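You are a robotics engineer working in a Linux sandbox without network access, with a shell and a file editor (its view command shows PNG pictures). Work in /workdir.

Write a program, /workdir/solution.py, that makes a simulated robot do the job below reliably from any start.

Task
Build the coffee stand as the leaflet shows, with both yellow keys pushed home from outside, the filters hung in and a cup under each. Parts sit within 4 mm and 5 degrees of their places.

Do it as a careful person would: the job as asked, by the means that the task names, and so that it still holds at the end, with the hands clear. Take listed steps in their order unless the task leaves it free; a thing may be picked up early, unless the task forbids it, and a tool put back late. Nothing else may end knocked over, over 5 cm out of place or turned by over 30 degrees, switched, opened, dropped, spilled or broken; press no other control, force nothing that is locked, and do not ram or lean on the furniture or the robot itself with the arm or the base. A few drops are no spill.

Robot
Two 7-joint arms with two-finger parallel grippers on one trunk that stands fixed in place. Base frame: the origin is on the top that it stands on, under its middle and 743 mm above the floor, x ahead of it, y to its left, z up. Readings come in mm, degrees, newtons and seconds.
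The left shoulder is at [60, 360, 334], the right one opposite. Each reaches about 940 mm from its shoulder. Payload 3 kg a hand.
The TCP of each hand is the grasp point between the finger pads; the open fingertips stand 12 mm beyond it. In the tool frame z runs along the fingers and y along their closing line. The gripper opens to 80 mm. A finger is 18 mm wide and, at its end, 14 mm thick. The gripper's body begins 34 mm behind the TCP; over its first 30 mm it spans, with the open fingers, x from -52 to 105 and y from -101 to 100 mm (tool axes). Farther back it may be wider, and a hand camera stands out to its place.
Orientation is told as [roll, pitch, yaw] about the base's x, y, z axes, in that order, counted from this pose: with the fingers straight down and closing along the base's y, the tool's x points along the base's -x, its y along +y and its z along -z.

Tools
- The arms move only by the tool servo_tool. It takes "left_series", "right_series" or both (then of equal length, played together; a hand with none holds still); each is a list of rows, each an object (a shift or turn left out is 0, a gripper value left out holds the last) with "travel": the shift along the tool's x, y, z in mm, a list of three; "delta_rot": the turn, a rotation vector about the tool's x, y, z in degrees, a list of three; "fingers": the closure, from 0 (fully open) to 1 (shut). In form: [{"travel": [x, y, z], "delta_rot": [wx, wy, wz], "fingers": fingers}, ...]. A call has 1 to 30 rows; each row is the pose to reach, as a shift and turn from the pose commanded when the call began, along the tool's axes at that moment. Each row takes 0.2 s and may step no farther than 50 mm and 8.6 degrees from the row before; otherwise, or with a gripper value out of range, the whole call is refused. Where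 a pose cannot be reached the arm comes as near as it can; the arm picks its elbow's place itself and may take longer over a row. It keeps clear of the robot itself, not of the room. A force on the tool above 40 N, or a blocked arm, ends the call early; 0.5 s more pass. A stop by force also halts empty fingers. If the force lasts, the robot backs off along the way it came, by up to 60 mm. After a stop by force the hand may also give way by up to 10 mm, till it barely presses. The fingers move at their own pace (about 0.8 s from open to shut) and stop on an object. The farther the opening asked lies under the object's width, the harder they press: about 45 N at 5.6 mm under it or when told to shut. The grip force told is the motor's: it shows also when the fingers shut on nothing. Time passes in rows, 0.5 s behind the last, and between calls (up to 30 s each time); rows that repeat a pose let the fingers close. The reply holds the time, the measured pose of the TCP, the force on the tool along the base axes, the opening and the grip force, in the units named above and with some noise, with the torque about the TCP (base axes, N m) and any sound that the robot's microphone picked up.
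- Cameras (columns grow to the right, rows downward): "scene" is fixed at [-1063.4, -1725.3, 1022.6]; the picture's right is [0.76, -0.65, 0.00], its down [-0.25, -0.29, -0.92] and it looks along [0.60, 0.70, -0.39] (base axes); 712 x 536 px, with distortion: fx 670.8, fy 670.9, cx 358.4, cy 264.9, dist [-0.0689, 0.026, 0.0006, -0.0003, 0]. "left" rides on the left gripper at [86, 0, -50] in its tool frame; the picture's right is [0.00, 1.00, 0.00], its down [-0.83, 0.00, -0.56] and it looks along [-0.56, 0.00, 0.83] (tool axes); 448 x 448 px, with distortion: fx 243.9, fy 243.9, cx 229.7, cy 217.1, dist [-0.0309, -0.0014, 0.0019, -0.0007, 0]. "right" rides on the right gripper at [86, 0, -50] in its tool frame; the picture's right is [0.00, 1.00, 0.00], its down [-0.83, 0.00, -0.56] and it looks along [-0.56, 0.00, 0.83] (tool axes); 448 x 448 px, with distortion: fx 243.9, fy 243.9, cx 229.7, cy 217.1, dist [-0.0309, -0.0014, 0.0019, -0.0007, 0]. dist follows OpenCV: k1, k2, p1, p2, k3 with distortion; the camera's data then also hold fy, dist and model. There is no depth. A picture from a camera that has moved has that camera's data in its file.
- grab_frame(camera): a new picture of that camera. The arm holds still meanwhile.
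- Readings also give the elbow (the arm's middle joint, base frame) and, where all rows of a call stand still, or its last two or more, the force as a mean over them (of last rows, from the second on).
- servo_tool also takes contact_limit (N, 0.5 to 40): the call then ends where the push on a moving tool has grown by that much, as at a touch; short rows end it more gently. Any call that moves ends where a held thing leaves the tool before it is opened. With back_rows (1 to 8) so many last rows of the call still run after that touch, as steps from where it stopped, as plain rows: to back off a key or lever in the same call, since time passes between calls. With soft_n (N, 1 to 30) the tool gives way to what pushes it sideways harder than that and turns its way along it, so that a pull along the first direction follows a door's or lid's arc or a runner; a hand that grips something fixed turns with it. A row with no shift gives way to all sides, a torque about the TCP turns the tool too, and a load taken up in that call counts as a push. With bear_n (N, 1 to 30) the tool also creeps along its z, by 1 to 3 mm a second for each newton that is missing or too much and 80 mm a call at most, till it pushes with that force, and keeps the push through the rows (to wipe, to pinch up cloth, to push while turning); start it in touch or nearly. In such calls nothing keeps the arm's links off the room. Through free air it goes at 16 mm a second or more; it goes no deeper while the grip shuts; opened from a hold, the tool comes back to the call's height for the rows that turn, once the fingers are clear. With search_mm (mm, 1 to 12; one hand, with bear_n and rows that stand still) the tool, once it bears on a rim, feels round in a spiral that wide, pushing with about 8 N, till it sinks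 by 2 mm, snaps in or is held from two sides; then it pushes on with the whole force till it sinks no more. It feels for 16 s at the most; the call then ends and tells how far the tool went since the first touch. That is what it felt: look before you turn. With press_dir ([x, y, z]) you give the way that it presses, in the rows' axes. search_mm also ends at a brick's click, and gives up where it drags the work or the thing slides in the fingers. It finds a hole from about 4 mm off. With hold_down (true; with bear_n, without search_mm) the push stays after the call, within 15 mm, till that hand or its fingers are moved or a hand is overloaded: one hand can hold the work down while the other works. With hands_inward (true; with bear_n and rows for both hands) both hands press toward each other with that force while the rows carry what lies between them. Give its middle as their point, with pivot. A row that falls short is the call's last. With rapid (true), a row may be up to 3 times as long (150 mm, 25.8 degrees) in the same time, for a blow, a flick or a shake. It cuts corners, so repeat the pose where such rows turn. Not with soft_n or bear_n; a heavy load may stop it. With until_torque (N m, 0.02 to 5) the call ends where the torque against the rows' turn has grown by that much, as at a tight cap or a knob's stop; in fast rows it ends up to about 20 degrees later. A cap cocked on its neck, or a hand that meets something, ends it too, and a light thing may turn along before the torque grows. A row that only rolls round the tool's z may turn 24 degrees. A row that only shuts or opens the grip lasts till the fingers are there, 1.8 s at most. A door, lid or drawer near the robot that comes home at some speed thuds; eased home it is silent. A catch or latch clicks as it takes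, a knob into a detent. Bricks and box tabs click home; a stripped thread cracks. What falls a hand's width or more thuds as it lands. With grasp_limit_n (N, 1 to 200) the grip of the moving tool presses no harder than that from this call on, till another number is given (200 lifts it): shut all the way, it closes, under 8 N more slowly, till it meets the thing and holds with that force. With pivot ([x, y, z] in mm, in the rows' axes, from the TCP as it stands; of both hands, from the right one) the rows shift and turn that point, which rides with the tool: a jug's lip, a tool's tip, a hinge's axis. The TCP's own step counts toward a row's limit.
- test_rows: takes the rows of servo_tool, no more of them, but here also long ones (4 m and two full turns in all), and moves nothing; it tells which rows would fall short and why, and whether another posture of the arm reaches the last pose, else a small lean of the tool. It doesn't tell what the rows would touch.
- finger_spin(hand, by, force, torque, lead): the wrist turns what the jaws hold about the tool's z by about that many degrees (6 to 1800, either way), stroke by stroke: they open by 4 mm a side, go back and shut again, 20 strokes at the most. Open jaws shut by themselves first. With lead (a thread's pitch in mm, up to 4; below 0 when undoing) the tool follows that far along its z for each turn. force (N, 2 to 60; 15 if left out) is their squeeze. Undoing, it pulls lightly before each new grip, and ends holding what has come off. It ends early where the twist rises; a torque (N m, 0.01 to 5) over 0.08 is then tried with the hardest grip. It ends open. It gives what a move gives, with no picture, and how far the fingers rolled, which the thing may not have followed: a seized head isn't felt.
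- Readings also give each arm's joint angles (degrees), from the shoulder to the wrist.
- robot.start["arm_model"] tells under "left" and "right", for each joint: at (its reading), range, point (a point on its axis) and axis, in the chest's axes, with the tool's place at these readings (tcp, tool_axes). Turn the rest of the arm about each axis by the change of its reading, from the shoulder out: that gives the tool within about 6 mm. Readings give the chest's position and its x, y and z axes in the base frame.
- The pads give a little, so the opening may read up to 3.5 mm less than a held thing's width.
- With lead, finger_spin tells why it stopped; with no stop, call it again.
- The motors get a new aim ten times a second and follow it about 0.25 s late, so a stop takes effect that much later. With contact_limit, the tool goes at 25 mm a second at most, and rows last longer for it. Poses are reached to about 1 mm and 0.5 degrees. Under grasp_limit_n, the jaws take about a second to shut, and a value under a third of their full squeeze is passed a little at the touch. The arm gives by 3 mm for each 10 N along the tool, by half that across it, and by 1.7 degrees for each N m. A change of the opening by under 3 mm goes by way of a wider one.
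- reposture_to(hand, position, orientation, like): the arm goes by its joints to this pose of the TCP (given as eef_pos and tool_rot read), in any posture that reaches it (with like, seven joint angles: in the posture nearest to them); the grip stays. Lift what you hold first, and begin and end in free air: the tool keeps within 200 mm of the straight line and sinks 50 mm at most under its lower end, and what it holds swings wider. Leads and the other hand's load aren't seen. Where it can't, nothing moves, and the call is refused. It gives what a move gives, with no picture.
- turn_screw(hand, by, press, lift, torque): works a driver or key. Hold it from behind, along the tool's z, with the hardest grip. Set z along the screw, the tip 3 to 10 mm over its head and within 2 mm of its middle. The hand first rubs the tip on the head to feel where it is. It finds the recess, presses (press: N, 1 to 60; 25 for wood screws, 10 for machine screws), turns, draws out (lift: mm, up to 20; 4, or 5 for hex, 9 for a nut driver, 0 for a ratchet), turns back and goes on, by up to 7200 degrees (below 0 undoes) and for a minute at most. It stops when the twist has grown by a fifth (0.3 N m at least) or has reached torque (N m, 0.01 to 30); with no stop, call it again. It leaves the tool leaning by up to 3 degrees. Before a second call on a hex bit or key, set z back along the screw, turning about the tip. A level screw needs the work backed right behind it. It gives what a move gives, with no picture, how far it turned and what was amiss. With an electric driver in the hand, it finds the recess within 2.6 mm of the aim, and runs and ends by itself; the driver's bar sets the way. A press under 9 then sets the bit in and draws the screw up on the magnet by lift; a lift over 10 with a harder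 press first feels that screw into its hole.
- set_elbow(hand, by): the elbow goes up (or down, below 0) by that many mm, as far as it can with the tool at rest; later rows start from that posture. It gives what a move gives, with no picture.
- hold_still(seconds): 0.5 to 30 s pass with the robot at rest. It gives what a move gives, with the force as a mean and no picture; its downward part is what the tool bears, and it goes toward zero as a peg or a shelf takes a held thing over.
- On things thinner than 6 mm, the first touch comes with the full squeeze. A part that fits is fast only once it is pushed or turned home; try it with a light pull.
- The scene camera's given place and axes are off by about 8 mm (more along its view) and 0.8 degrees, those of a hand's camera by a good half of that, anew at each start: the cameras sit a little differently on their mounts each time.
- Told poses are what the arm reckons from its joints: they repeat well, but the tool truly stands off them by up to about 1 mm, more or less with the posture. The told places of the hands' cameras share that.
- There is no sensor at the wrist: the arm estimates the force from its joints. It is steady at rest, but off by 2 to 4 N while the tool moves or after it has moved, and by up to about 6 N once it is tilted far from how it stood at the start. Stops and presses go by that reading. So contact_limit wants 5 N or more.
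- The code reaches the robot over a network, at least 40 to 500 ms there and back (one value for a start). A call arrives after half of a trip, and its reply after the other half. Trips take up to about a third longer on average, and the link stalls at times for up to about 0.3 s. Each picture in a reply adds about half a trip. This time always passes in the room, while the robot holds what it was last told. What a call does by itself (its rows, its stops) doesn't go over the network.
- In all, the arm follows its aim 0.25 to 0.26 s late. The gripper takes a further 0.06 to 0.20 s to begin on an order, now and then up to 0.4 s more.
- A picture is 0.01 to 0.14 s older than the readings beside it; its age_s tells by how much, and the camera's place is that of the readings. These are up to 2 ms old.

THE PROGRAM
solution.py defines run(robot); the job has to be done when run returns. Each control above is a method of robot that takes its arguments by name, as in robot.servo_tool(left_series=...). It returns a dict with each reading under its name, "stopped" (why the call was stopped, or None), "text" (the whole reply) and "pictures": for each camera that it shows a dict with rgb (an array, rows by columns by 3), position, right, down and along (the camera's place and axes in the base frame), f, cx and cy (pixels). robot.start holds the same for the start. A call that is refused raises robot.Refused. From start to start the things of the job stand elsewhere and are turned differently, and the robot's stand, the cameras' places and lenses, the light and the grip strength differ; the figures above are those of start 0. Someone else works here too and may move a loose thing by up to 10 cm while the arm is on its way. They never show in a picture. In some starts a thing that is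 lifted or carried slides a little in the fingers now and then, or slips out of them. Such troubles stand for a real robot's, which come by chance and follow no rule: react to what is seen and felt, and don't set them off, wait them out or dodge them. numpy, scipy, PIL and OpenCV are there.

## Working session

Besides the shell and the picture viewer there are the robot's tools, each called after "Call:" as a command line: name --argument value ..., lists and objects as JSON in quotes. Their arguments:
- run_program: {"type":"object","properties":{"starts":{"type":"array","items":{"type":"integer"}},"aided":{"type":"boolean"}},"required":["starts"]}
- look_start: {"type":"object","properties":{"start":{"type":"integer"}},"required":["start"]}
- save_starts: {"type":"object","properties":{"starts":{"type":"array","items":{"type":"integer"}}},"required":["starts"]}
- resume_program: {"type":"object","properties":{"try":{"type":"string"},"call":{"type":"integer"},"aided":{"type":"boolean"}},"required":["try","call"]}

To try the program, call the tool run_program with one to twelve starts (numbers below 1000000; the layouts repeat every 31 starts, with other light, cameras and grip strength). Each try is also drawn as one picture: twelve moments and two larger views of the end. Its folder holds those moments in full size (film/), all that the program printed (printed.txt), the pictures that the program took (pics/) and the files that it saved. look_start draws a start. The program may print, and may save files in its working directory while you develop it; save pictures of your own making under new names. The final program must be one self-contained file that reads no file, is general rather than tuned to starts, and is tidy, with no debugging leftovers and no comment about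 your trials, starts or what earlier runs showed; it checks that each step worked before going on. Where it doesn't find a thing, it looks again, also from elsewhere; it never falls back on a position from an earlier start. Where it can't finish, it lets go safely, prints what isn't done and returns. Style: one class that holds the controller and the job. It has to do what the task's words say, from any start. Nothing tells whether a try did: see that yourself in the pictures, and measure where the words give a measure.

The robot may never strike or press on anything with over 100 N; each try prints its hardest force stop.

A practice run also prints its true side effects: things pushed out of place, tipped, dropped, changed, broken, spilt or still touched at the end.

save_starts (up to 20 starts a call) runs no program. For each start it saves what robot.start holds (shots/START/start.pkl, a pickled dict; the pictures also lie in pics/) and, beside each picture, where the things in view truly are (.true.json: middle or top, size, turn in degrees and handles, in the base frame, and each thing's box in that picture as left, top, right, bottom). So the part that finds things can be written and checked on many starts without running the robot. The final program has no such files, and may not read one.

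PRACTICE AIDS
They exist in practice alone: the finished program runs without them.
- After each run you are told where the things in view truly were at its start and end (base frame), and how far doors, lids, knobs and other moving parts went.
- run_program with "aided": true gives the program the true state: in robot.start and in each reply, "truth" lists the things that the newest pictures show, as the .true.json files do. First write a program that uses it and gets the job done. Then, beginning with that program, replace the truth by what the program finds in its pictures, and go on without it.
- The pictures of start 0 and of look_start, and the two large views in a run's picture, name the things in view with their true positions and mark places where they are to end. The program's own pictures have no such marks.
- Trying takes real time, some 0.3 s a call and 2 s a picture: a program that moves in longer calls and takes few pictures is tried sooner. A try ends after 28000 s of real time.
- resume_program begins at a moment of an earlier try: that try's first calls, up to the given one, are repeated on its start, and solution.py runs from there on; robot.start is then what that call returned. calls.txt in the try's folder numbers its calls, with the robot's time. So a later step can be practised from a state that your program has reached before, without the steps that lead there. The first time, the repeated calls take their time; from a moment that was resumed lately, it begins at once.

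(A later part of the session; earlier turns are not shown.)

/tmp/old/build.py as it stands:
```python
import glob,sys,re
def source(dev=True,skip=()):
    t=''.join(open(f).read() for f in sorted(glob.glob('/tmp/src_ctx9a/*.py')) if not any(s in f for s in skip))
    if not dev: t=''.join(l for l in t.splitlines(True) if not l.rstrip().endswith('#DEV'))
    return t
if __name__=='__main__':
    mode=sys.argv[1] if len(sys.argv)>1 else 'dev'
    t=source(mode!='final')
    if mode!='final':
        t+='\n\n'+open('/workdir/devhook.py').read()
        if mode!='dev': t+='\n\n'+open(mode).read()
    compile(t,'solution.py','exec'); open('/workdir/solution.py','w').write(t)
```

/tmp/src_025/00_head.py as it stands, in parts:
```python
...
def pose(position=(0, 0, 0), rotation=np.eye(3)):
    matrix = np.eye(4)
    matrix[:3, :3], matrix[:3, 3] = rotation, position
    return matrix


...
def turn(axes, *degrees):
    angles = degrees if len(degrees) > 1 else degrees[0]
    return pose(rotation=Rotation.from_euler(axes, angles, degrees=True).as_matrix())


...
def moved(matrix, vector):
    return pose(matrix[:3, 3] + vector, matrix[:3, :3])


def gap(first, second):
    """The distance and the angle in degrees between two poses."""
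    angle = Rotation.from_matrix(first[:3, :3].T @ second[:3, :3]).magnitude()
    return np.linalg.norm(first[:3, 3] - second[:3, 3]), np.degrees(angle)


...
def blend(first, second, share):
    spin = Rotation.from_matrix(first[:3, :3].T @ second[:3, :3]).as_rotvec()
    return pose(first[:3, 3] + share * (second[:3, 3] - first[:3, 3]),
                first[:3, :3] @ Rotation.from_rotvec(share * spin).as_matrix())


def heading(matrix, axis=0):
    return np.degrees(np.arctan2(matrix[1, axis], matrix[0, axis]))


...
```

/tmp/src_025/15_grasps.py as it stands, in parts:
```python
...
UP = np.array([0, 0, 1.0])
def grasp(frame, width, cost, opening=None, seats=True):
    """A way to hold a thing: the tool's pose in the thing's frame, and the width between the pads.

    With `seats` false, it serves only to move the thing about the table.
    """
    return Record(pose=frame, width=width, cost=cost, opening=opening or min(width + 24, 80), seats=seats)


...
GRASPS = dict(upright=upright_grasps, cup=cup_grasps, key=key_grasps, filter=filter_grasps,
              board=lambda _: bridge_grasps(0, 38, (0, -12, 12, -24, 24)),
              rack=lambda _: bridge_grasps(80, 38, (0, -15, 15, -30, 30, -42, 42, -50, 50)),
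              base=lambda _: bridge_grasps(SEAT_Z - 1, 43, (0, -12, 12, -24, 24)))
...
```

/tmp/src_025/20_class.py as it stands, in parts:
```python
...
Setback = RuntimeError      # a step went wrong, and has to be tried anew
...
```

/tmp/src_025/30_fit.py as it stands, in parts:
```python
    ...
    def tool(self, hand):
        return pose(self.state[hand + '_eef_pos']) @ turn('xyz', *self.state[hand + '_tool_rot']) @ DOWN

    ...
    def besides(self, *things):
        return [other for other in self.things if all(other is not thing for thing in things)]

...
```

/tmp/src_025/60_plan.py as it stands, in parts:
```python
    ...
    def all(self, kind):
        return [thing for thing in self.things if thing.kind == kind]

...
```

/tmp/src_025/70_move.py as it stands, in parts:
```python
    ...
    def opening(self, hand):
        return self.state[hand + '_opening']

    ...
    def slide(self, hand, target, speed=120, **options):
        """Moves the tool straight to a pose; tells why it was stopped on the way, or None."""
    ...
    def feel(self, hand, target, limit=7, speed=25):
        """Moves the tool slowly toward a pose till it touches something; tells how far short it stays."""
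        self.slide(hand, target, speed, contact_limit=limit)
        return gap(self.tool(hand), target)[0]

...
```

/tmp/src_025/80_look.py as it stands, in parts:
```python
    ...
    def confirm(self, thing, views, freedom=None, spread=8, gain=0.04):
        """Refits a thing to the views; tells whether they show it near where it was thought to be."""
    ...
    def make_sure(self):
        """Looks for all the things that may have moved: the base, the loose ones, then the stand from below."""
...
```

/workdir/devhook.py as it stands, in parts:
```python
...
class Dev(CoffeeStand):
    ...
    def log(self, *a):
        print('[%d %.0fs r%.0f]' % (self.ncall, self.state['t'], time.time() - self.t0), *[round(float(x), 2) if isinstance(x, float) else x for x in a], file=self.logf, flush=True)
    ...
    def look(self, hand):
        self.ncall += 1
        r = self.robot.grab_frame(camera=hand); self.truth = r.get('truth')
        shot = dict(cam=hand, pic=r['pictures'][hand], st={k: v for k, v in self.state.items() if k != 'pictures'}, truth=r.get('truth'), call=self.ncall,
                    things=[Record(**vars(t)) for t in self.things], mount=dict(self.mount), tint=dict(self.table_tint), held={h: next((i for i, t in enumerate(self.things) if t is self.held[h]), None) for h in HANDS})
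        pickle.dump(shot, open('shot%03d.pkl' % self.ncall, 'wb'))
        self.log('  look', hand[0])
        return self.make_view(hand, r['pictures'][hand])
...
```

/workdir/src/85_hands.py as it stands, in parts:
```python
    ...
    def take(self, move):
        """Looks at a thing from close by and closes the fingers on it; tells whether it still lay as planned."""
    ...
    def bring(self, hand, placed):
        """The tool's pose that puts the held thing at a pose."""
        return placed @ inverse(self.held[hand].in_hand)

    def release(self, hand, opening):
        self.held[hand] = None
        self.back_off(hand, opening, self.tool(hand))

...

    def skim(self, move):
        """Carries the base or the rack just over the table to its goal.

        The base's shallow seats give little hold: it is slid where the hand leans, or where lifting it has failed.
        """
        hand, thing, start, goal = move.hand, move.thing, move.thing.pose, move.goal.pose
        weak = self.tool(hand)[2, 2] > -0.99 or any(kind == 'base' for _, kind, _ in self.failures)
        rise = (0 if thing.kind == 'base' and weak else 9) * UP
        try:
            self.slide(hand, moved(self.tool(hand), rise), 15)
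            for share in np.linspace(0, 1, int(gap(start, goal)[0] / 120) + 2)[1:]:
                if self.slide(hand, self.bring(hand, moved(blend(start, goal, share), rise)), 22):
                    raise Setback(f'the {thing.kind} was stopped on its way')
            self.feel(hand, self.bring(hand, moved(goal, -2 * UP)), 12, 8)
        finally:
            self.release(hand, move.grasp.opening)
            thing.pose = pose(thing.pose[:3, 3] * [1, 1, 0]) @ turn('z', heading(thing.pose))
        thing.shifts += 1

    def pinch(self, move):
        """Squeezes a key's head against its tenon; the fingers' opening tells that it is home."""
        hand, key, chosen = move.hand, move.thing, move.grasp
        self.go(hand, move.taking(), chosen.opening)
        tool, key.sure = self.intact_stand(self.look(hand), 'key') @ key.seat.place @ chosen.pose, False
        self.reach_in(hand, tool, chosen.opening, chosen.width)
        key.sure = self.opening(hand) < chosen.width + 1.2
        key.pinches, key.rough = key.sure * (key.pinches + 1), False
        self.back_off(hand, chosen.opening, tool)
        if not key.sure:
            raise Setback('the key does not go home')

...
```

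```bash
cd /workdir; ls runs/025_start132 | head; sed -n 92,150p runs/025_start132/calls.txt | cut -c1-200; grep -l "MOVE base" runs/0[12]*/log.txt | wc -l; for f in runs/02[0-6]*/log.txt; do n=$(grep -c "MOVE base.*cost" $f); s=$(grep -c "SETBACK the base" $f); [ "$n" -gt 0 ] && echo "$f moves $n setbacks $s"; done
```

```text
calls.txt
film
film.png
pics
printed.txt
solution.py
92 195.5 s servo_tool
93 200.6 s servo_tool
94 201.8 s servo_tool
95 203.4 s servo_tool
96 204.8 s servo_tool
97 205.1 s grab_frame
98 206.8 s servo_tool
99 210.1 s reposture_to
100 210.4 s grab_frame
101 213.0 s servo_tool
102 218.4 s servo_tool
103 220.3 s servo_tool
104 222.2 s servo_tool
105 224.1 s hold_still
106 225.5 s servo_tool
107 226.7 s servo_tool
108 228.3 s servo_tool
109 229.8 s servo_tool
110 231.3 s servo_tool
111 233.0 s reposture_to
112 233.3 s grab_frame
113 235.5 s reposture_to
114 237.5 s reposture_to
115 237.9 s grab_frame
116 240.3 s reposture_to
117 242.7 s reposture_to
118 244.9 s reposture_to
119 247.4 s reposture_to
120 249.8 s reposture_to
121 250.1 s grab_frame
122 254.5 s reposture_to
123 256.9 s reposture_to
124 258.2 s servo_tool
125 261.4 s reposture_to
126 264.5 s reposture_to
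127 267.2 s reposture_to
128 267.5 s grab_frame
129 269.3 s servo_tool
130 274.7 s servo_tool
131 276.6 s servo_tool
132 278.4 s servo_tool
133 280.2 s hold_still
134 281.8 s servo_tool
135 283.2 s servo_tool
136 284.8 s servo_tool
137 286.2 s servo_tool
138 287.6 s servo_tool
139 289.4 s reposture_to
140 289.8 s grab_frame
141 292.3 s reposture_to
142 294.6 s reposture_to
143 295.0 s grab_frame
144 297.1 s reposture_to
145 299.1 s reposture_to
146 300.9 s reposture_to
147 301.2 s grab_frame
148 305.8 s reposture_to
149 308.3 s reposture_to
150 310.7 s reposture_to
65
runs/020_start31/log.txt moves 1 setbacks 0
runs/020_start34/log.txt moves 3 setbacks 2
runs/020_start36/log.txt moves 1 setbacks 0
runs/020_start37/log.txt moves 1 setbacks 0
runs/020_start39/log.txt moves 5 setbacks 4
runs/020_start41/log.txt moves 2 setbacks 1
runs/020_start42/log.txt moves 1 setbacks 0
runs/020_start45/log.txt moves 3 setbacks 0
runs/020_start46/log.txt moves 1 setbacks 0
runs/020_start47/log.txt moves 1 setbacks 0
runs/021_start36/log.txt moves 1 setbacks 0
runs/021_start45/log.txt moves 1 setbacks 0
runs/021_start46/log.txt moves 1 setbacks 0
runs/021_start47/log.txt moves 1 setbacks 0
runs/021_start49/log.txt moves 1 setbacks 0
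runs/021_start50/log.txt moves 1 setbacks 0
runs/021_start53/log.txt moves 3 setbacks 2
runs/021_start55/log.txt moves 1 setbacks 0
runs/021_start57/log.txt moves 1 setbacks 0
runs/021_start58/log.txt moves 1 setbacks 0
runs/021_start60/log.txt moves 2 setbacks 0
runs/021_start61/log.txt moves 3 setbacks 2
runs/022_start62/log.txt moves 1 setbacks 0
runs/022_start63/log.txt moves 3 setbacks 1
runs/022_start64/log.txt moves 2 setbacks 1
runs/022_start65/log.txt moves 3 setbacks 3
runs/022_start66/log.txt moves 3 setbacks 2
runs/022_start67/log.txt moves 1 setbacks 0
runs/022_start68/log.txt moves 1 setbacks 0
runs/022_start69/log.txt moves 3 setbacks 2
runs/022_start70/log.txt moves 1 setbacks 0
runs/022_start72/log.txt moves 1 setbacks 0
runs/022_start73/log.txt moves 1 setbacks 0
runs/022_start80/log.txt moves 1 setbacks 0
runs/024_start112/log.txt moves 1 setbacks 0
runs/024_start113/log.txt moves 1 setbacks 0
runs/024_start114/log.txt moves 1 setbacks 0
runs/024_start115/log.txt moves 1 setbacks 0
runs/024_start116/log.txt moves 1 setbacks 0
runs/024_start117/log.txt moves 1 setbacks 0
runs/024_start118/log.txt moves 1 setbacks 0
runs/024_start119/log.txt moves 1 setbacks 0
runs/024_start120/log.txt moves 3 setbacks 2
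runs/024_start121/log.txt moves 2 setbacks 0
runs/024_start122/log.txt moves 1 setbacks 0
runs/024_start123/log.txt moves 2 setbacks 2
runs/026_start123/log.txt moves 2 setbacks 1
runs/026_start132/log.txt moves 11 setbacks 10
runs/026_start39/log.txt moves 8 setbacks 7
runs/026_start65/log.txt moves 2 setbacks 1
```

```bash
cd /workdir; cat build.py; cat resume.txt; ls runs/026_start132 | grep ck; cat > e21.py <<'EOF'
def main(job):
    global STOP_AFTER_BASE
    STOP_AFTER_BASE = False
    base = job.all('base')[0]
    def truth(hand, tag):
        job.look(hand)
        job.log('   TRUE', tag, [(t['centre'], t['yaw'], t.get('tilt')) for t in job.truth if 'base' in t['name']])
    for hand, tests in (('right', ((1.5, 15), (3, 15), (0, 10), (2, 22))), ('left', ((1.5, 15), (3, 15)))):
        for rise, speed in tests:
            job.log('TEST', hand, rise, speed)
            try:
                for _ in range(3):
                    if not base.sure:
                        job.make_sure()
                    way = [np.array([10, 45, 0.])]
                    pickups = job.pickups(base, GRASPS['base'](UP), job.besides(base), [], way)
                    p = next(p for p in pickups if p.hand == hand and p.taking() is not None)
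                    move = Record(**vars(p), goal=None)
                    if job.take(move):
                        break
                t0 = job.tool(hand)
                job.log('   lean', t0[:3, 2] * 100)
                try:
                    job.slide(hand, moved(t0, rise * UP), 15)
                    if not job.slide(hand, moved(t0, way[0] + rise * UP), speed):
                        truth(hand, 'out')
                        job.slide(hand, moved(t0, rise * UP), speed)
                    truth(hand, 'back')
                finally:
                    job.release(hand, 60)
                    base.pose = pose(base.pose[:3, 3] * [1, 1, 0]) @ turn('z', heading(base.pose))
                    base.sure = job.confirm(base, [job.look(hand)])
            except Setback as s:
                job.log('SETBACK', s)
EOF
echo "026_start132 92" > resume.txt; python3 build.py e21.py
```

```text
import glob,sys,re
def source(dev=True,skip=()):
    t=''.join(open(f).read() for f in sorted(glob.glob('/workdir/src/*.py')) if not any(s in f for s in skip))
    if not dev: t=''.join(l for l in t.splitlines(True) if not l.rstrip().endswith('#DEV'))
    return t
if __name__=='__main__':
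    mode=sys.argv[1] if len(sys.argv)>1 else 'dev'
    t=source(mode!='final')
    if mode!='final':
        t+='\n\n'+open('/workdir/devhook.py').read()
        if mode!='dev': t+='\n\n'+open(mode).read()
    compile(t,'solution.py','exec'); open('/workdir/solution.py','w').write(t)
012_start1 195
ck0.pkl
ck108.pkl
ck134.pkl
ck160.pkl
ck192.pkl
ck218.pkl
ck246.pkl
ck266.pkl
ck293.pkl
ck318.pkl
ck339.pkl
ck363.pkl
ck54.pkl
ck70.pkl
ck92.pkl
```

Call:
resume_program --try "026_start132" --call 92 --aided true

```text
start 132: the program ran to its end; ended at 375 s after 104 calls; force stops 3, the hardest at 40 N; side effects: none; picture: runs/027_start132/film.png
truly, at the start (base frame, mm): coffee stand base middle [203.0, -111.0, 15.0], turned -178.0 degrees; filter board middle [354.0, 213.0, 7.0], turned 3.0 degrees; painted upright middle [267.0, 357.0, 7.0], turned -11.0 degrees; tenon key middle [402.0, 2.0, 11.0], turned 173.0 degrees; enamel cup middle [417.0, 98.0, 29.0], turned -87.0 degrees; cloth filter middle [120.0, -515.0, 17.0], turned 134.0 degrees; painted upright middle [317.0, -263.0, 7.0], turned -27.0 degrees; tenon key middle [460.0, -456.0, 11.0], turned 91.0 degrees; enamel cup middle [455.0, -137.0, 29.0], turned 177.0 degrees; cloth filter middle [447.0, -223.0, 27.0], turned -51.0 degrees; leaflet middle [631.0, -118.0, 133.0], turned -92.0 degrees; filter drying rack middle [275.0, -415.0, 50.0], turned -90.0 degrees
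truly, at the end (base frame, mm): coffee stand base middle [224.0, -39.0, 15.0], turned -180.0 degrees; tenon key middle [569.0, -522.0, 11.0], turned 74.0 degrees; cloth filter middle [120.0, -515.0, 17.0], turned 134.0 degrees; painted upright middle [317.0, -263.0, 7.0], turned -27.0 degrees; tenon key middle [460.0, -456.0, 11.0], turned 91.0 degrees; enamel cup middle [455.0, -137.0, 29.0], turned 177.0 degrees; cloth filter middle [447.0, -223.0, 27.0], turned -51.0 degrees; filter drying rack middle [275.0, -415.0, 50.0], turned -90.0 degrees; leaflet middle [631.0, -118.0, 133.0], turned -92.0 degrees
```

```bash
cd /workdir; grep -v "repos\|look [lr]$" runs/027_start132/log.txt | cut -c1-150
```

```text
[92 198s r0] TEST right 1.5 15
[93 199s r2]   servo r  [ 575.  -505.6  104. ] F [0.8 1.8 1.1] op 59.8 
[98 206s r15] confirm base 0.62 227 [0.4 0.3]
[99 209s r18]   servo r  [202.9 -94.1  79.3] F [1.5 2.3 1.2] op 59.8 
[100 214s r24]   servo r contac=7 [ 203.8 -111.1   42.5] F [1.6 1.4 1.7] op 59.6 TOUCH
[101 216s r27]   servo r  [ 203.6 -111.1   42.5] F [0.9 1.4 1.8] op 41.8 
[101 216s r27]    lean [  1.  -41.1 -91.1]
[102 217s r30]   servo r  [ 203.6 -111.1   42.5] F [ 1.4  2.9 -2.4] op 41.8 
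[105 224s r41]   servo r  [212.2 -69.7  46.3] F [1.7 1.9 0.1] op 41.5 
[106 226s r42]   servo r  [212.2 -69.7  46.3] F [1.7 2.  0.2] op 60.5 
[107 228s r44]   servo r  [211.7 -60.   68.7] F [2.1 2.2 1. ] op 60.5 
[108 229s r47]   servo r  [211.1 -32.2 128.8] F [1.3 1.1 0.3] op 60.5 
[109 229s r48] confirm base 0.24 228 [5.7 0.3]
[109 229s r48] SETBACK the base slipped out of the fingers
[109 229s r48] TEST right 3 15
[110 231s r50]   servo r  [211.2 -32.3 128.3] F [1.  1.3 0.2] op 80.0 
[117 239s r70] confirm base 0.82 537 [15.   0.2]
[117 239s r70] seek base True [209.8 -84.9  15. ] [ 0. -0.  1.] 0.82 False
[117 239s r70]     truth [([210.0, -86.0, 15.0], -178.0, 0)] [([210.0, -86.0, 15.0], -178.0)] mine [([209.8, -84.9, 15.0], 2)]
[118 241s r71]   servo r  [277.1  25.4 196.1] F [2.  1.  1.3] op 60.0 
[121 246s r79] confirm base 0.73 228 [0.4 0.2]
[122 248s r81]   servo r  [210.5 -68.6  79.2] F [2.2 2.  2.3] op 60.0 
[123 253s r87]   servo r contac=7 [210.1 -85.7  42.4] F [1.1 0.7 2. ] op 60.0 TOUCH
[124 255s r90]   servo r  [210.2 -85.6  42.5] F [0.4 1.1 1.5] op 41.8 
[124 255s r90]    lean [  1.2 -41.  -91.2]
[125 256s r94]   servo r  [210.  -86.5  42.9] F [ 0.9  2.2 -8.7] op 41.9 
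[128 261s r100]   servo r  [212.3 -75.7  46.4] F [ 1.6  0.9 -0.4] op 42.2 
[129 262s r101]   servo r  [212.3 -75.7  46.4] F [ 1.5  0.6 -0.4] op 60.2 
[130 264s r103]   servo r  [211.8 -65.7  69.3] F [2.8 1.1 0.4] op 60.2 
[131 266s r104]   servo r  [210.8 -39.5 128.8] F [1.8 2.7 0.8] op 60.2 
[132 266s r106] confirm base 0.66 226 [8.2 0. ]
[132 266s r106] SETBACK the base slipped out of the fingers
[132 266s r106] TEST right 0 10
[134 267s r109] confirm base 0.7 228 [0.5 0.1]
[135 269s r111]   servo r  [210.6 -67.7  78.6] F [1.8 1.6 1.6] op 60.2 
[136 275s r118]   servo r contac=7 [209.9 -83.7  42.4] F [1.7 1.3 2.2] op 60.2 TOUCH
[137 277s r122]   servo r  [210.2 -83.7  42.4] F [2.4 1.3 2.2] op 41.8 
[137 277s r122]    lean [  0.7 -40.5 -91.4]
[138 278s r123]   servo r  [210.2 -83.7  42.4] F [1.4 1.9 2.1] op 41.8 
[139 280s r128]   servo r  [211.6 -74.7  42.4] F [2.  3.1 1.4] op 41.8 stopped in row 8 (right hand): the force on the tool passed its limit at 40 N (
[140 280s r130]    TRUE back [([211.0, -78.0, 15.0], -179.0, 0)]
[141 282s r132]   servo r  [211.2 -75.8  42.4] F [0.6 1.7 1.4] op 59.8 
[142 284s r134]   servo r  [211.2 -65.   65.1] F [1.7 1.3 0.2] op 59.8 
[143 285s r137]   servo r  [210.6 -37.4 124.7] F [ 2.   1.6 -0.4] op 59.8 
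[144 285s r138] confirm base 0.83 229 [2.5 0. ]
[144 285s r138] TEST right 2 22
[146 287s r141] confirm base 0.73 228 [0.2 0.1]
[147 289s r143]   servo r  [210.5 -62.   78.5] F [2.3 2.8 1.4] op 59.8 
[148 294s r149]   servo r contac=7 [211.8 -77.7  42.5] F [2.9 0.5 2.6] op 59.8 TOUCH
[149 296s r152]   servo r  [211.9 -77.7  42.5] F [ 4.1 -0.1  2.2] op 41.8 
[149 296s r152]    lean [  0.7 -41.3 -91.1]
[150 297s r154]   servo r  [211.9 -77.7  42.5] F [ 3.8  2.2 -4.8] op 41.8 
[153 303s r163]   servo r  [220.3 -40.8  45.9] F [1.8 1.5 1.6] op 41.9 
[154 305s r165]   servo r  [220.3 -40.8  45.8] F [1.6 1.4 1.7] op 59.9 
[155 306s r167]   servo r  [220.4 -30.2  68.8] F [2.1 1.  1.8] op 59.9 
[156 308s r168]   servo r  [218.9  -3.9 128.1] F [3.1 1.7 0.9] op 59.9 
[157 308s r170] confirm base 0.24 226 [5.2 0.3]
[157 308s r170] SETBACK the base slipped out of the fingers
[157 308s r170] TEST left 1.5 15
[158 310s r171]   servo r  [218.9  -4.  128.8] F [2.5 1.7 1.4] op 79.9 
[165 318s r187] confirm base 0.87 536 [16.9  0. ]
[165 318s r187] seek base True [216.3 -57.6  15. ] [ 0. -0.  1.] 0.87 False
[165 318s r187]     truth [([216.0, -58.0, 15.0], -179.0, 0)] [([216.0, -58.0, 15.0], -179.0)] mine [([216.3, -57.6, 15.0], 1)]
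[169 328s r196]   servo l  [ 94.9 763.5 459.3] F [ 0.3 -0.9  0.1] op 60.2 
[173 335s r207] confirm base 0.61 216 [0.5 0.1]
[174 337s r209]   servo l  [216.6 -57.8  79.7] F [1.3 0.4 1.1] op 60.2 
[175 342s r214]   servo l contac=7 [216.8 -57.9  39. ] F [-0.8 -1.   1.9] op 60.2 stopped in row 22 (left hand): the force on the tool passed its limi
[176 344s r217]   servo l  [216.4 -58.1  39. ] F [-0.5 -1.   0.9] op 41.9 
[176 344s r217]    lean [   0.   -0. -100.]
[177 346s r219]   servo l  [216.5 -58.1  39.1] F [ 0.1 -1.5 -3.5] op 41.9 
[178 348s r223]   servo l  [221.4 -36.9  42.4] F [0.6 0.5 1.1] op 31.9 stopped in row 10 (left hand): the force on the tool passed its limit at 40 N (
[179 348s r225]    TRUE back [([222.0, -42.0, 15.0], -179.0, 0)]
[180 350s r227]   servo l  [221.3 -36.8  42.4] F [0.4 0.4 1.1] op 59.5 
[181 352s r229]   servo l  [221.2 -36.6  67. ] F [-0.4 -1.2  0.4] op 59.5 
[182 353s r230]   servo l  [220.9 -36.4 132.7] F [ 0.1 -1.  -0.8] op 59.5 
[183 353s r233] confirm base 0.86 218 [4.9 0. ]
[183 353s r233] TEST left 3 15
[185 355s r237] confirm base 0.73 216 [2.7 0. ]
[186 357s r239]   servo l  [222.4 -39.7  80.2] F [ 0.7 -0.2  1. ] op 59.5 
[187 363s r244]   servo l contac=7 [222.7 -40.1  39.1] F [ 0.3 -0.3  1.8] op 59.6 TOUCH
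[188 364s r246]   servo l  [222.1 -39.6  39.3] F [-1.9  0.   0.6] op 41.9 
[188 364s r246]    lean [   0.2   -0.2 -100. ]
[189 366s r248]   servo l  [222.4 -39.4  39.4] F [-0.4 -1.5 -9.3] op 41.9 
[192 371s r254]   servo l  [224.3 -33.   43.1] F [0.6 0.  0.5] op 41.8 
[193 372s r256]   servo l  [224.3 -33.1  43.1] F [0.6 0.  0.5] op 59.8 
[194 373s r257]   servo l  [224.  -32.6  68.3] F [ 1.2  0.  -0.2] op 59.8 
[195 375s r261]   servo l  [223.7 -32.  133.1] F [ 1.  -0.1  0.2] op 59.8 
[196 375s r262] confirm base 0.71 219 [5.7 0.1]
[196 375s r262] SETBACK the base slipped out of the fingers
```

```bash
cd /workdir; cat > /tmp/edit1.py <<'EOF'
import re
p='/workdir/src/85_hands.py'
t=open(p).read()
a=t.index('    def skim(self, move):'); b=t.index('    def pinch(self, move):')
new='''    def haul(self, hand, placed, jerks):
        """Brings the held thing straight to a pose, and goes on after so many jerks if the grip has stood them."""
        while self.slide(hand, self.bring(hand, placed), 22):
            if not jerks or abs(self.opening(hand) - self.grip[hand]) > 1.5:
                raise Setback(f'the {self.held[hand].kind} was stopped on its way')
            jerks -= 1

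    def skim(self, move):
        """Carries the base or the rack just over the table to its goal.

        The base's shallow seats give little hold, least to a hand that leans: where lifting keeps failing, it is slid.
        """
        hand, thing, start, goal = move.hand, move.thing, move.thing.pose, move.goal.pose
        failed = sum(kind == 'base' for _, kind, _ in self.failures)
        sliding = thing.kind == 'base' and failed > 1 and (failed % 2 or self.tool(hand)[2, 2] > -0.99)
        rise = (0 if sliding else 9) * UP
        try:
            self.slide(hand, moved(self.tool(hand), rise), 15)
            for share in np.linspace(0, 1, int(gap(start, goal)[0] / 120) + 2)[1:]:
                self.haul(hand, moved(blend(start, goal, share), rise), 2 if sliding else 0)
            self.feel(hand, self.bring(hand, moved(goal, -2 * UP)), 12, 8)
        finally:
            self.release(hand, move.grasp.opening)
            thing.pose = pose(thing.pose[:3, 3] * [1, 1, 0]) @ turn('z', heading(thing.pose))
        thing.shifts += 1

'''
open(p,'w').write(t[:a]+new+t[b:])
EOF
python3 /tmp/edit1.py; python3 build.py dev; diff -r src /tmp/src_025
```

```text
diff -r src/85_hands.py /tmp/src_025/85_hands.py
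253,259d252
<     def haul(self, hand, placed, jerks):
<         """Brings the held thing straight to a pose, and goes on after so many jerks if the grip has stood them."""
<         while self.slide(hand, self.bring(hand, placed), 22):
<             if not jerks or abs(self.opening(hand) - self.grip[hand]) > 1.5:
<                 raise Setback(f'the {self.held[hand].kind} was stopped on its way')
<             jerks -= 1
< 
261,264c254
<         """Carries the base or the rack just over the table to its goal.
< 
<         The base's shallow seats give little hold, least to a hand that leans: where lifting keeps failing, it is slid.
<         """
---
>         """Carries the base or the rack just over the table to its goal."""
266,268d255
<         failed = sum(kind == 'base' for _, kind, _ in self.failures)
<         sliding = thing.kind == 'base' and failed > 1 and (failed % 2 or self.tool(hand)[2, 2] > -0.99)
<         rise = (0 if sliding else 9) * UP
270c257
<             self.slide(hand, moved(self.tool(hand), rise), 15)
---
>             self.slide(hand, moved(self.tool(hand), 9 * UP), 15)
272c259,260
<                 self.haul(hand, moved(blend(start, goal, share), rise), 2 if sliding else 0)
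---
>                 if self.slide(hand, self.bring(hand, moved(blend(start, goal, share), 9 * UP)), 22):
>                     raise Setback(f'the {thing.kind} was stopped on its way')
```

Call:
resume_program --try "026_start132" --call 92 --aided true

```text
start 132: the program ran to its end; ended at 376 s after 86 calls; force stops 2, the hardest at 40 N; side effects: none; picture: runs/028_start132/film.png
truly, at the start (base frame, mm): coffee stand base middle [203.0, -111.0, 15.0], turned -178.0 degrees; filter board middle [354.0, 213.0, 7.0], turned 3.0 degrees; painted upright middle [267.0, 357.0, 7.0], turned -11.0 degrees; tenon key middle [402.0, 2.0, 11.0], turned 173.0 degrees; enamel cup middle [417.0, 98.0, 29.0], turned -87.0 degrees; cloth filter middle [120.0, -515.0, 17.0], turned 134.0 degrees; painted upright middle [317.0, -263.0, 7.0], turned -27.0 degrees; tenon key middle [460.0, -456.0, 11.0], turned 91.0 degrees; enamel cup middle [455.0, -137.0, 29.0], turned 177.0 degrees; cloth filter middle [447.0, -223.0, 27.0], turned -51.0 degrees; leaflet middle [631.0, -118.0, 133.0], turned -92.0 degrees; filter drying rack middle [275.0, -415.0, 50.0], turned -90.0 degrees
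truly, at the end (base frame, mm): coffee stand base middle [277.0, 127.0, 15.0], turned -156.0 degrees; filter board middle [549.0, 343.0, 7.0], turned 121.0 degrees; painted upright middle [267.0, 357.0, 7.0], turned -11.0 degrees; tenon key middle [569.0, -522.0, 11.0], turned 74.0 degrees; cloth filter middle [120.0, -515.0, 17.0], turned 134.0 degrees; painted upright middle [317.0, -263.0, 7.0], turned -27.0 degrees; tenon key middle [460.0, -456.0, 11.0], turned 91.0 degrees; enamel cup middle [455.0, -137.0, 29.0], turned 177.0 degrees; cloth filter middle [447.0, -223.0, 27.0], turned -51.0 degrees
^^^^^^^^^^^^^^^^^^^^^^^^^^^^^^^^^^^^^^^^^^^^^^
  File "solution.py", line 2617, in note
    if STOP_AFTER_BASE and a[0] == 'MOVE' and a[1] != 'base' and self.all('base')[0].shifts and self.site is None: raise SystemExit('base done')
                                                                                                                   ^^^^^^^^^^^^^^^^^^^^^^^^^^^^^
SystemExit: base done
```

```bash
cd /workdir; grep -v "repos\|look [lr]$\|confirm" runs/028_start132/log.txt | cut -c1-150 | head -90
```

```text
[92 198s r0] CHECKPOINT 92
[92 198s r0] MOVE base left to None False [275.3 129.3  -0. ] cost 0.5 w 43
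[95 205s r9]   servo l  [ 95.3 763.4 459.3] F [ 1.6 -1.5 -0.2] op 60.2 
[100 216s r25]   servo l  [ 203.8 -119.1   81.2] F [ 0.1 -1.   0.3] op 60.2 
[101 221s r30]   servo l contac=7 [ 203.8 -110.7   40.7] F [-1.2 -1.4  6.4] op 60.2 
[102 222s r31]   servo l  [ 203.7 -111.4   40.9] F [ 0.5 -1.6  1.4] op 44.8 stopped in row 1 (left hand): the force on the tool passed its limit at 40
[103 224s r35]   servo l  [ 203.3 -111.5   40.9] F [ 0.  -3.6  1.3] op 41.8 
[106 229s r41]   servo l  [ 203.9 -111.4   49.6] F [ 0.3 -0.8 -0.4] op 41.8 
[107 230s r42]   servo l  [ 203.9 -111.4   49.5] F [ 0.2 -0.7 -0.5] op 59.8 
[108 232s r44]   servo l  [ 204.1 -116.8   74. ] F [-1.2 -0.5  1.1] op 59.8 
[109 234s r46]   servo l  [ 204.2 -129.1  137.9] F [ 0.6 -0.5  0.3] op 59.8 
[109 234s r46] SETBACK the base slipped out of the fingers
[109 234s r46] CHECKPOINT 109
[110 235s r48]   servo l  [ 204.2 -129.2  137.7] F [ 0.4 -0.4  0.7] op 79.7 
[119 252s r74]   servo r  [  95.2 -763.4  459.8] F [1.2 0.1 0.8] op 79.9 
[122 257s r82] seek base True [ 202.3 -108.1   15. ] [ 0. -0.  1.] 0.87 False
[122 257s r82]     truth [([203.0, -109.0, 15.0], -179.0, 0)] [([203.0, -109.0, 15.0], -179.0)] mine [([202.3, -108.1, 15.0], 1)]
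[122 257s r84] MOVE base left to None False [274.3 131.9  -0. ] cost 1.1 w 43
[125 266s r94]   servo l  [ 96.1 763.8 458.8] F [ 0.4 -0.2  0.9] op 59.8 
[130 277s r109]   servo l  [ 205.  -117.8   80.8] F [ 1.  -1.   2.4] op 59.8 
[131 283s r115]   servo l contac=7 [ 204.8 -109.7   40.9] F [ 0.4 -1.1  1.5] op 59.6 TOUCH
[132 285s r120]   servo l  [ 203.3 -109.6   40.6] F [-2.1 -1.9  1.1] op 41.8 
[135 290s r126]   servo l  [ 205.1 -109.2   48.8] F [1.5 0.4 0.3] op 41.8 
[136 291s r127]   servo l  [ 205.1 -109.2   48.8] F [1.5 0.3 0.1] op 59.8 
[137 293s r129]   servo l  [ 205.2 -114.7   73.9] F [ 1.  -0.2 -0.9] op 59.8 
[138 295s r131]   servo l  [ 206.1 -128.8  135.8] F [ 0.5 -0.8  1.2] op 59.8 
[138 295s r131] SETBACK the base slipped out of the fingers
[138 295s r131] CHECKPOINT 138
[139 296s r133]   servo l  [ 206.2 -128.7  135.8] F [ 0.4 -0.9  1.3] op 79.7 
[148 310s r155] seek base True [ 203.7 -106.7   15. ] [-0.  0.  1.] 0.86 False
[148 310s r155]     truth [([204.0, -107.0, 15.0], -179.0, 0)] [([204.0, -107.0, 15.0], -179.0)] mine [([203.7, -106.7, 15.0], 1)]
[148 310s r157] MOVE base right to None False [275.7 133.3  -0. ] cost 1.1 w 43
[152 321s r171]   servo r  [  94.9 -763.5  459.1] F [0.5 0.2 0.9] op 59.9 
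[157 331s r183]   servo r  [203.7 -89.9  79.3] F [2.8 1.4 3.3] op 59.9 
[158 336s r190]   servo r contac=7 [ 204.1 -106.    42.4] F [0.9 1.8 1.8] op 59.9 TOUCH
[159 338s r192]   servo r  [ 204.3 -106.    42.5] F [1.2 1.8 1.3] op 41.8 
[160 339s r194]   servo r  [ 204.3 -106.    42.5] F [0.7 2.  2.2] op 41.8 
[161 344s r202]   servo r  [226.4 -30.1  42.9] F [-3.2 -7.3  8.2] op 41.9 
[162 348s r209]   servo r  [243.7  29.5  42.4] F [2.4 0.5 2.7] op 41.8 stopped in row 16 (right hand): the force on the tool passed its limit at 40 N 
[163 350s r212]   servo r  [251.1  49.9  42.8] F [-1.5 -7.4  4.2] op 41.9 
[164 355s r222]   servo r  [274.6 133.9  42.7] F [-2.1 -7.3  5.3] op 41.9 
[165 356s r224]   servo r contac=12 [274.6 134.   42.7] F [-6.  -9.3 10.9] op 41.9 
[166 358s r226]   servo r  [274.6 133.9  42.7] F [0.9 1.6 2.3] op 59.8 
[167 359s r228]   servo r  [271.8 145.4  62.9] F [2.5 0.  0.6] op 59.9 
[168 361s r230]   servo r  [258.8 166.3 124.8] F [1.6 1.8 1.2] op 59.9 
[168 361s r230] CHECKPOINT 168
[169 363s r232]   servo r  [258.8 166.3 124.6] F [1.7 2.1 1.1] op 79.9 
[178 376s r252] seek base True [277.9 127.2  15. ] [ 0. -0.  1.] 0.81 False
[178 376s r252]     truth [([277.0, 127.0, 15.0], -156.0, 0)] [([277.0, 127.0, 15.0], -156.0)] mine [([277.9, 127.2, 15.0], 24)]
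[178 376s r263] MOVE cup left to None False [ 287.7 -102.6    0. ] cost 7.8 w 55.5
[178 376s r263] Traceback (most recent call last):
  File "solution.py", line 2654, in run
    main(job)
    ~~~~^^^^^
  File "solution.py", line 2658, in main
    job.build()
    ~~~~~~~~~^^
  File "solution.py", line 2583, in build
    self.persist(self.advance, 25)
    ~~~~~~~~~~~~^^^^^^^^^^^^^^^^^^
  File "solution.py", line 2562, in persist
    if not step():
           ~~~~^^
  File "solution.py", line 2532, in advance
    self.perform(move)
    ~~~~~~~~~~~~^^^^^^
  File "solution.py", line 2442, in perform
    self.note('MOVE', move.thing.kind, move.hand, *(('to', move.goal.side, move.goal.final, move.goal.pose[:3, 3]) if move.goal else ['pinch']), 'cost
    ~~~~~~~~~^^^^^^^^^^^^^^^^^^^^^^^^^^^^^^^^^^^^^^^^^^^^^^^^^^^^^^^^^^^^^^^^^^^^^^^^^^^^^^^^^^^^^^^^^^^^^^^^^^^^^^^^^^^^^^^^^^^^^^^^^^^^^^^^^^^^^^^^^
  File "solution.py", line 2617, in note
    if STOP_AFTER_BASE and a[0] == 'MOVE' and a[1] != 'base' and self.all('base')[0].shifts and self.site is None: raise SystemExit('base done')
                                                                                                                   ^^^^^^^^^^^^^^^^^^^^^^^^^^^^^
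SystemExit: base done
```

```bash
cd /workdir; python3 build.py final; awk 'length>120' solution.py; grep -n "DEV\|self.note\|checkpoint\|pickle\|open(\|truth" solution.py; python3 -m pyflakes solution.py 2>/dev/null; diff solution.py /tmp/final_025.py; md5sum solution.py; wc -l solution.py; cp solution.py /tmp/final_029.py; rm -rf /tmp/src_029; cp -r src /tmp/src_029; grep -c "^class " solution.py; grep -n "^class " solution.py
```

```text
2368,2374d2367
<     def haul(self, hand, placed, jerks):
<         """Brings the held thing straight to a pose, and goes on after so many jerks if the grip has stood them."""
<         while self.slide(hand, self.bring(hand, placed), 22):
<             if not jerks or abs(self.opening(hand) - self.grip[hand]) > 1.5:
<                 raise Setback(f'the {self.held[hand].kind} was stopped on its way')
<             jerks -= 1
< 
2376,2379c2369
<         """Carries the base or the rack just over the table to its goal.
< 
<         The base's shallow seats give little hold, least to a hand that leans: where lifting keeps failing, it is slid.
<         """
---
>         """Carries the base or the rack just over the table to its goal."""
2381,2383d2370
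<         failed = sum(kind == 'base' for _, kind, _ in self.failures)
<         sliding = thing.kind == 'base' and failed > 1 and (failed % 2 or self.tool(hand)[2, 2] > -0.99)
<         rise = (0 if sliding else 9) * UP
2385c2372
<             self.slide(hand, moved(self.tool(hand), rise), 15)
---
>             self.slide(hand, moved(self.tool(hand), 9 * UP), 15)
2387c2374,2375
<                 self.haul(hand, moved(blend(start, goal, share), rise), 2 if sliding else 0)
---
>                 if self.slide(hand, self.bring(hand, moved(blend(start, goal, share), 9 * UP)), 22):
>                     raise Setback(f'the {thing.kind} was stopped on its way')
a9c2f98f4f35cabc9557752ac4cccea2  solution.py
2565 solution.py
1
624:class CoffeeStand:
```

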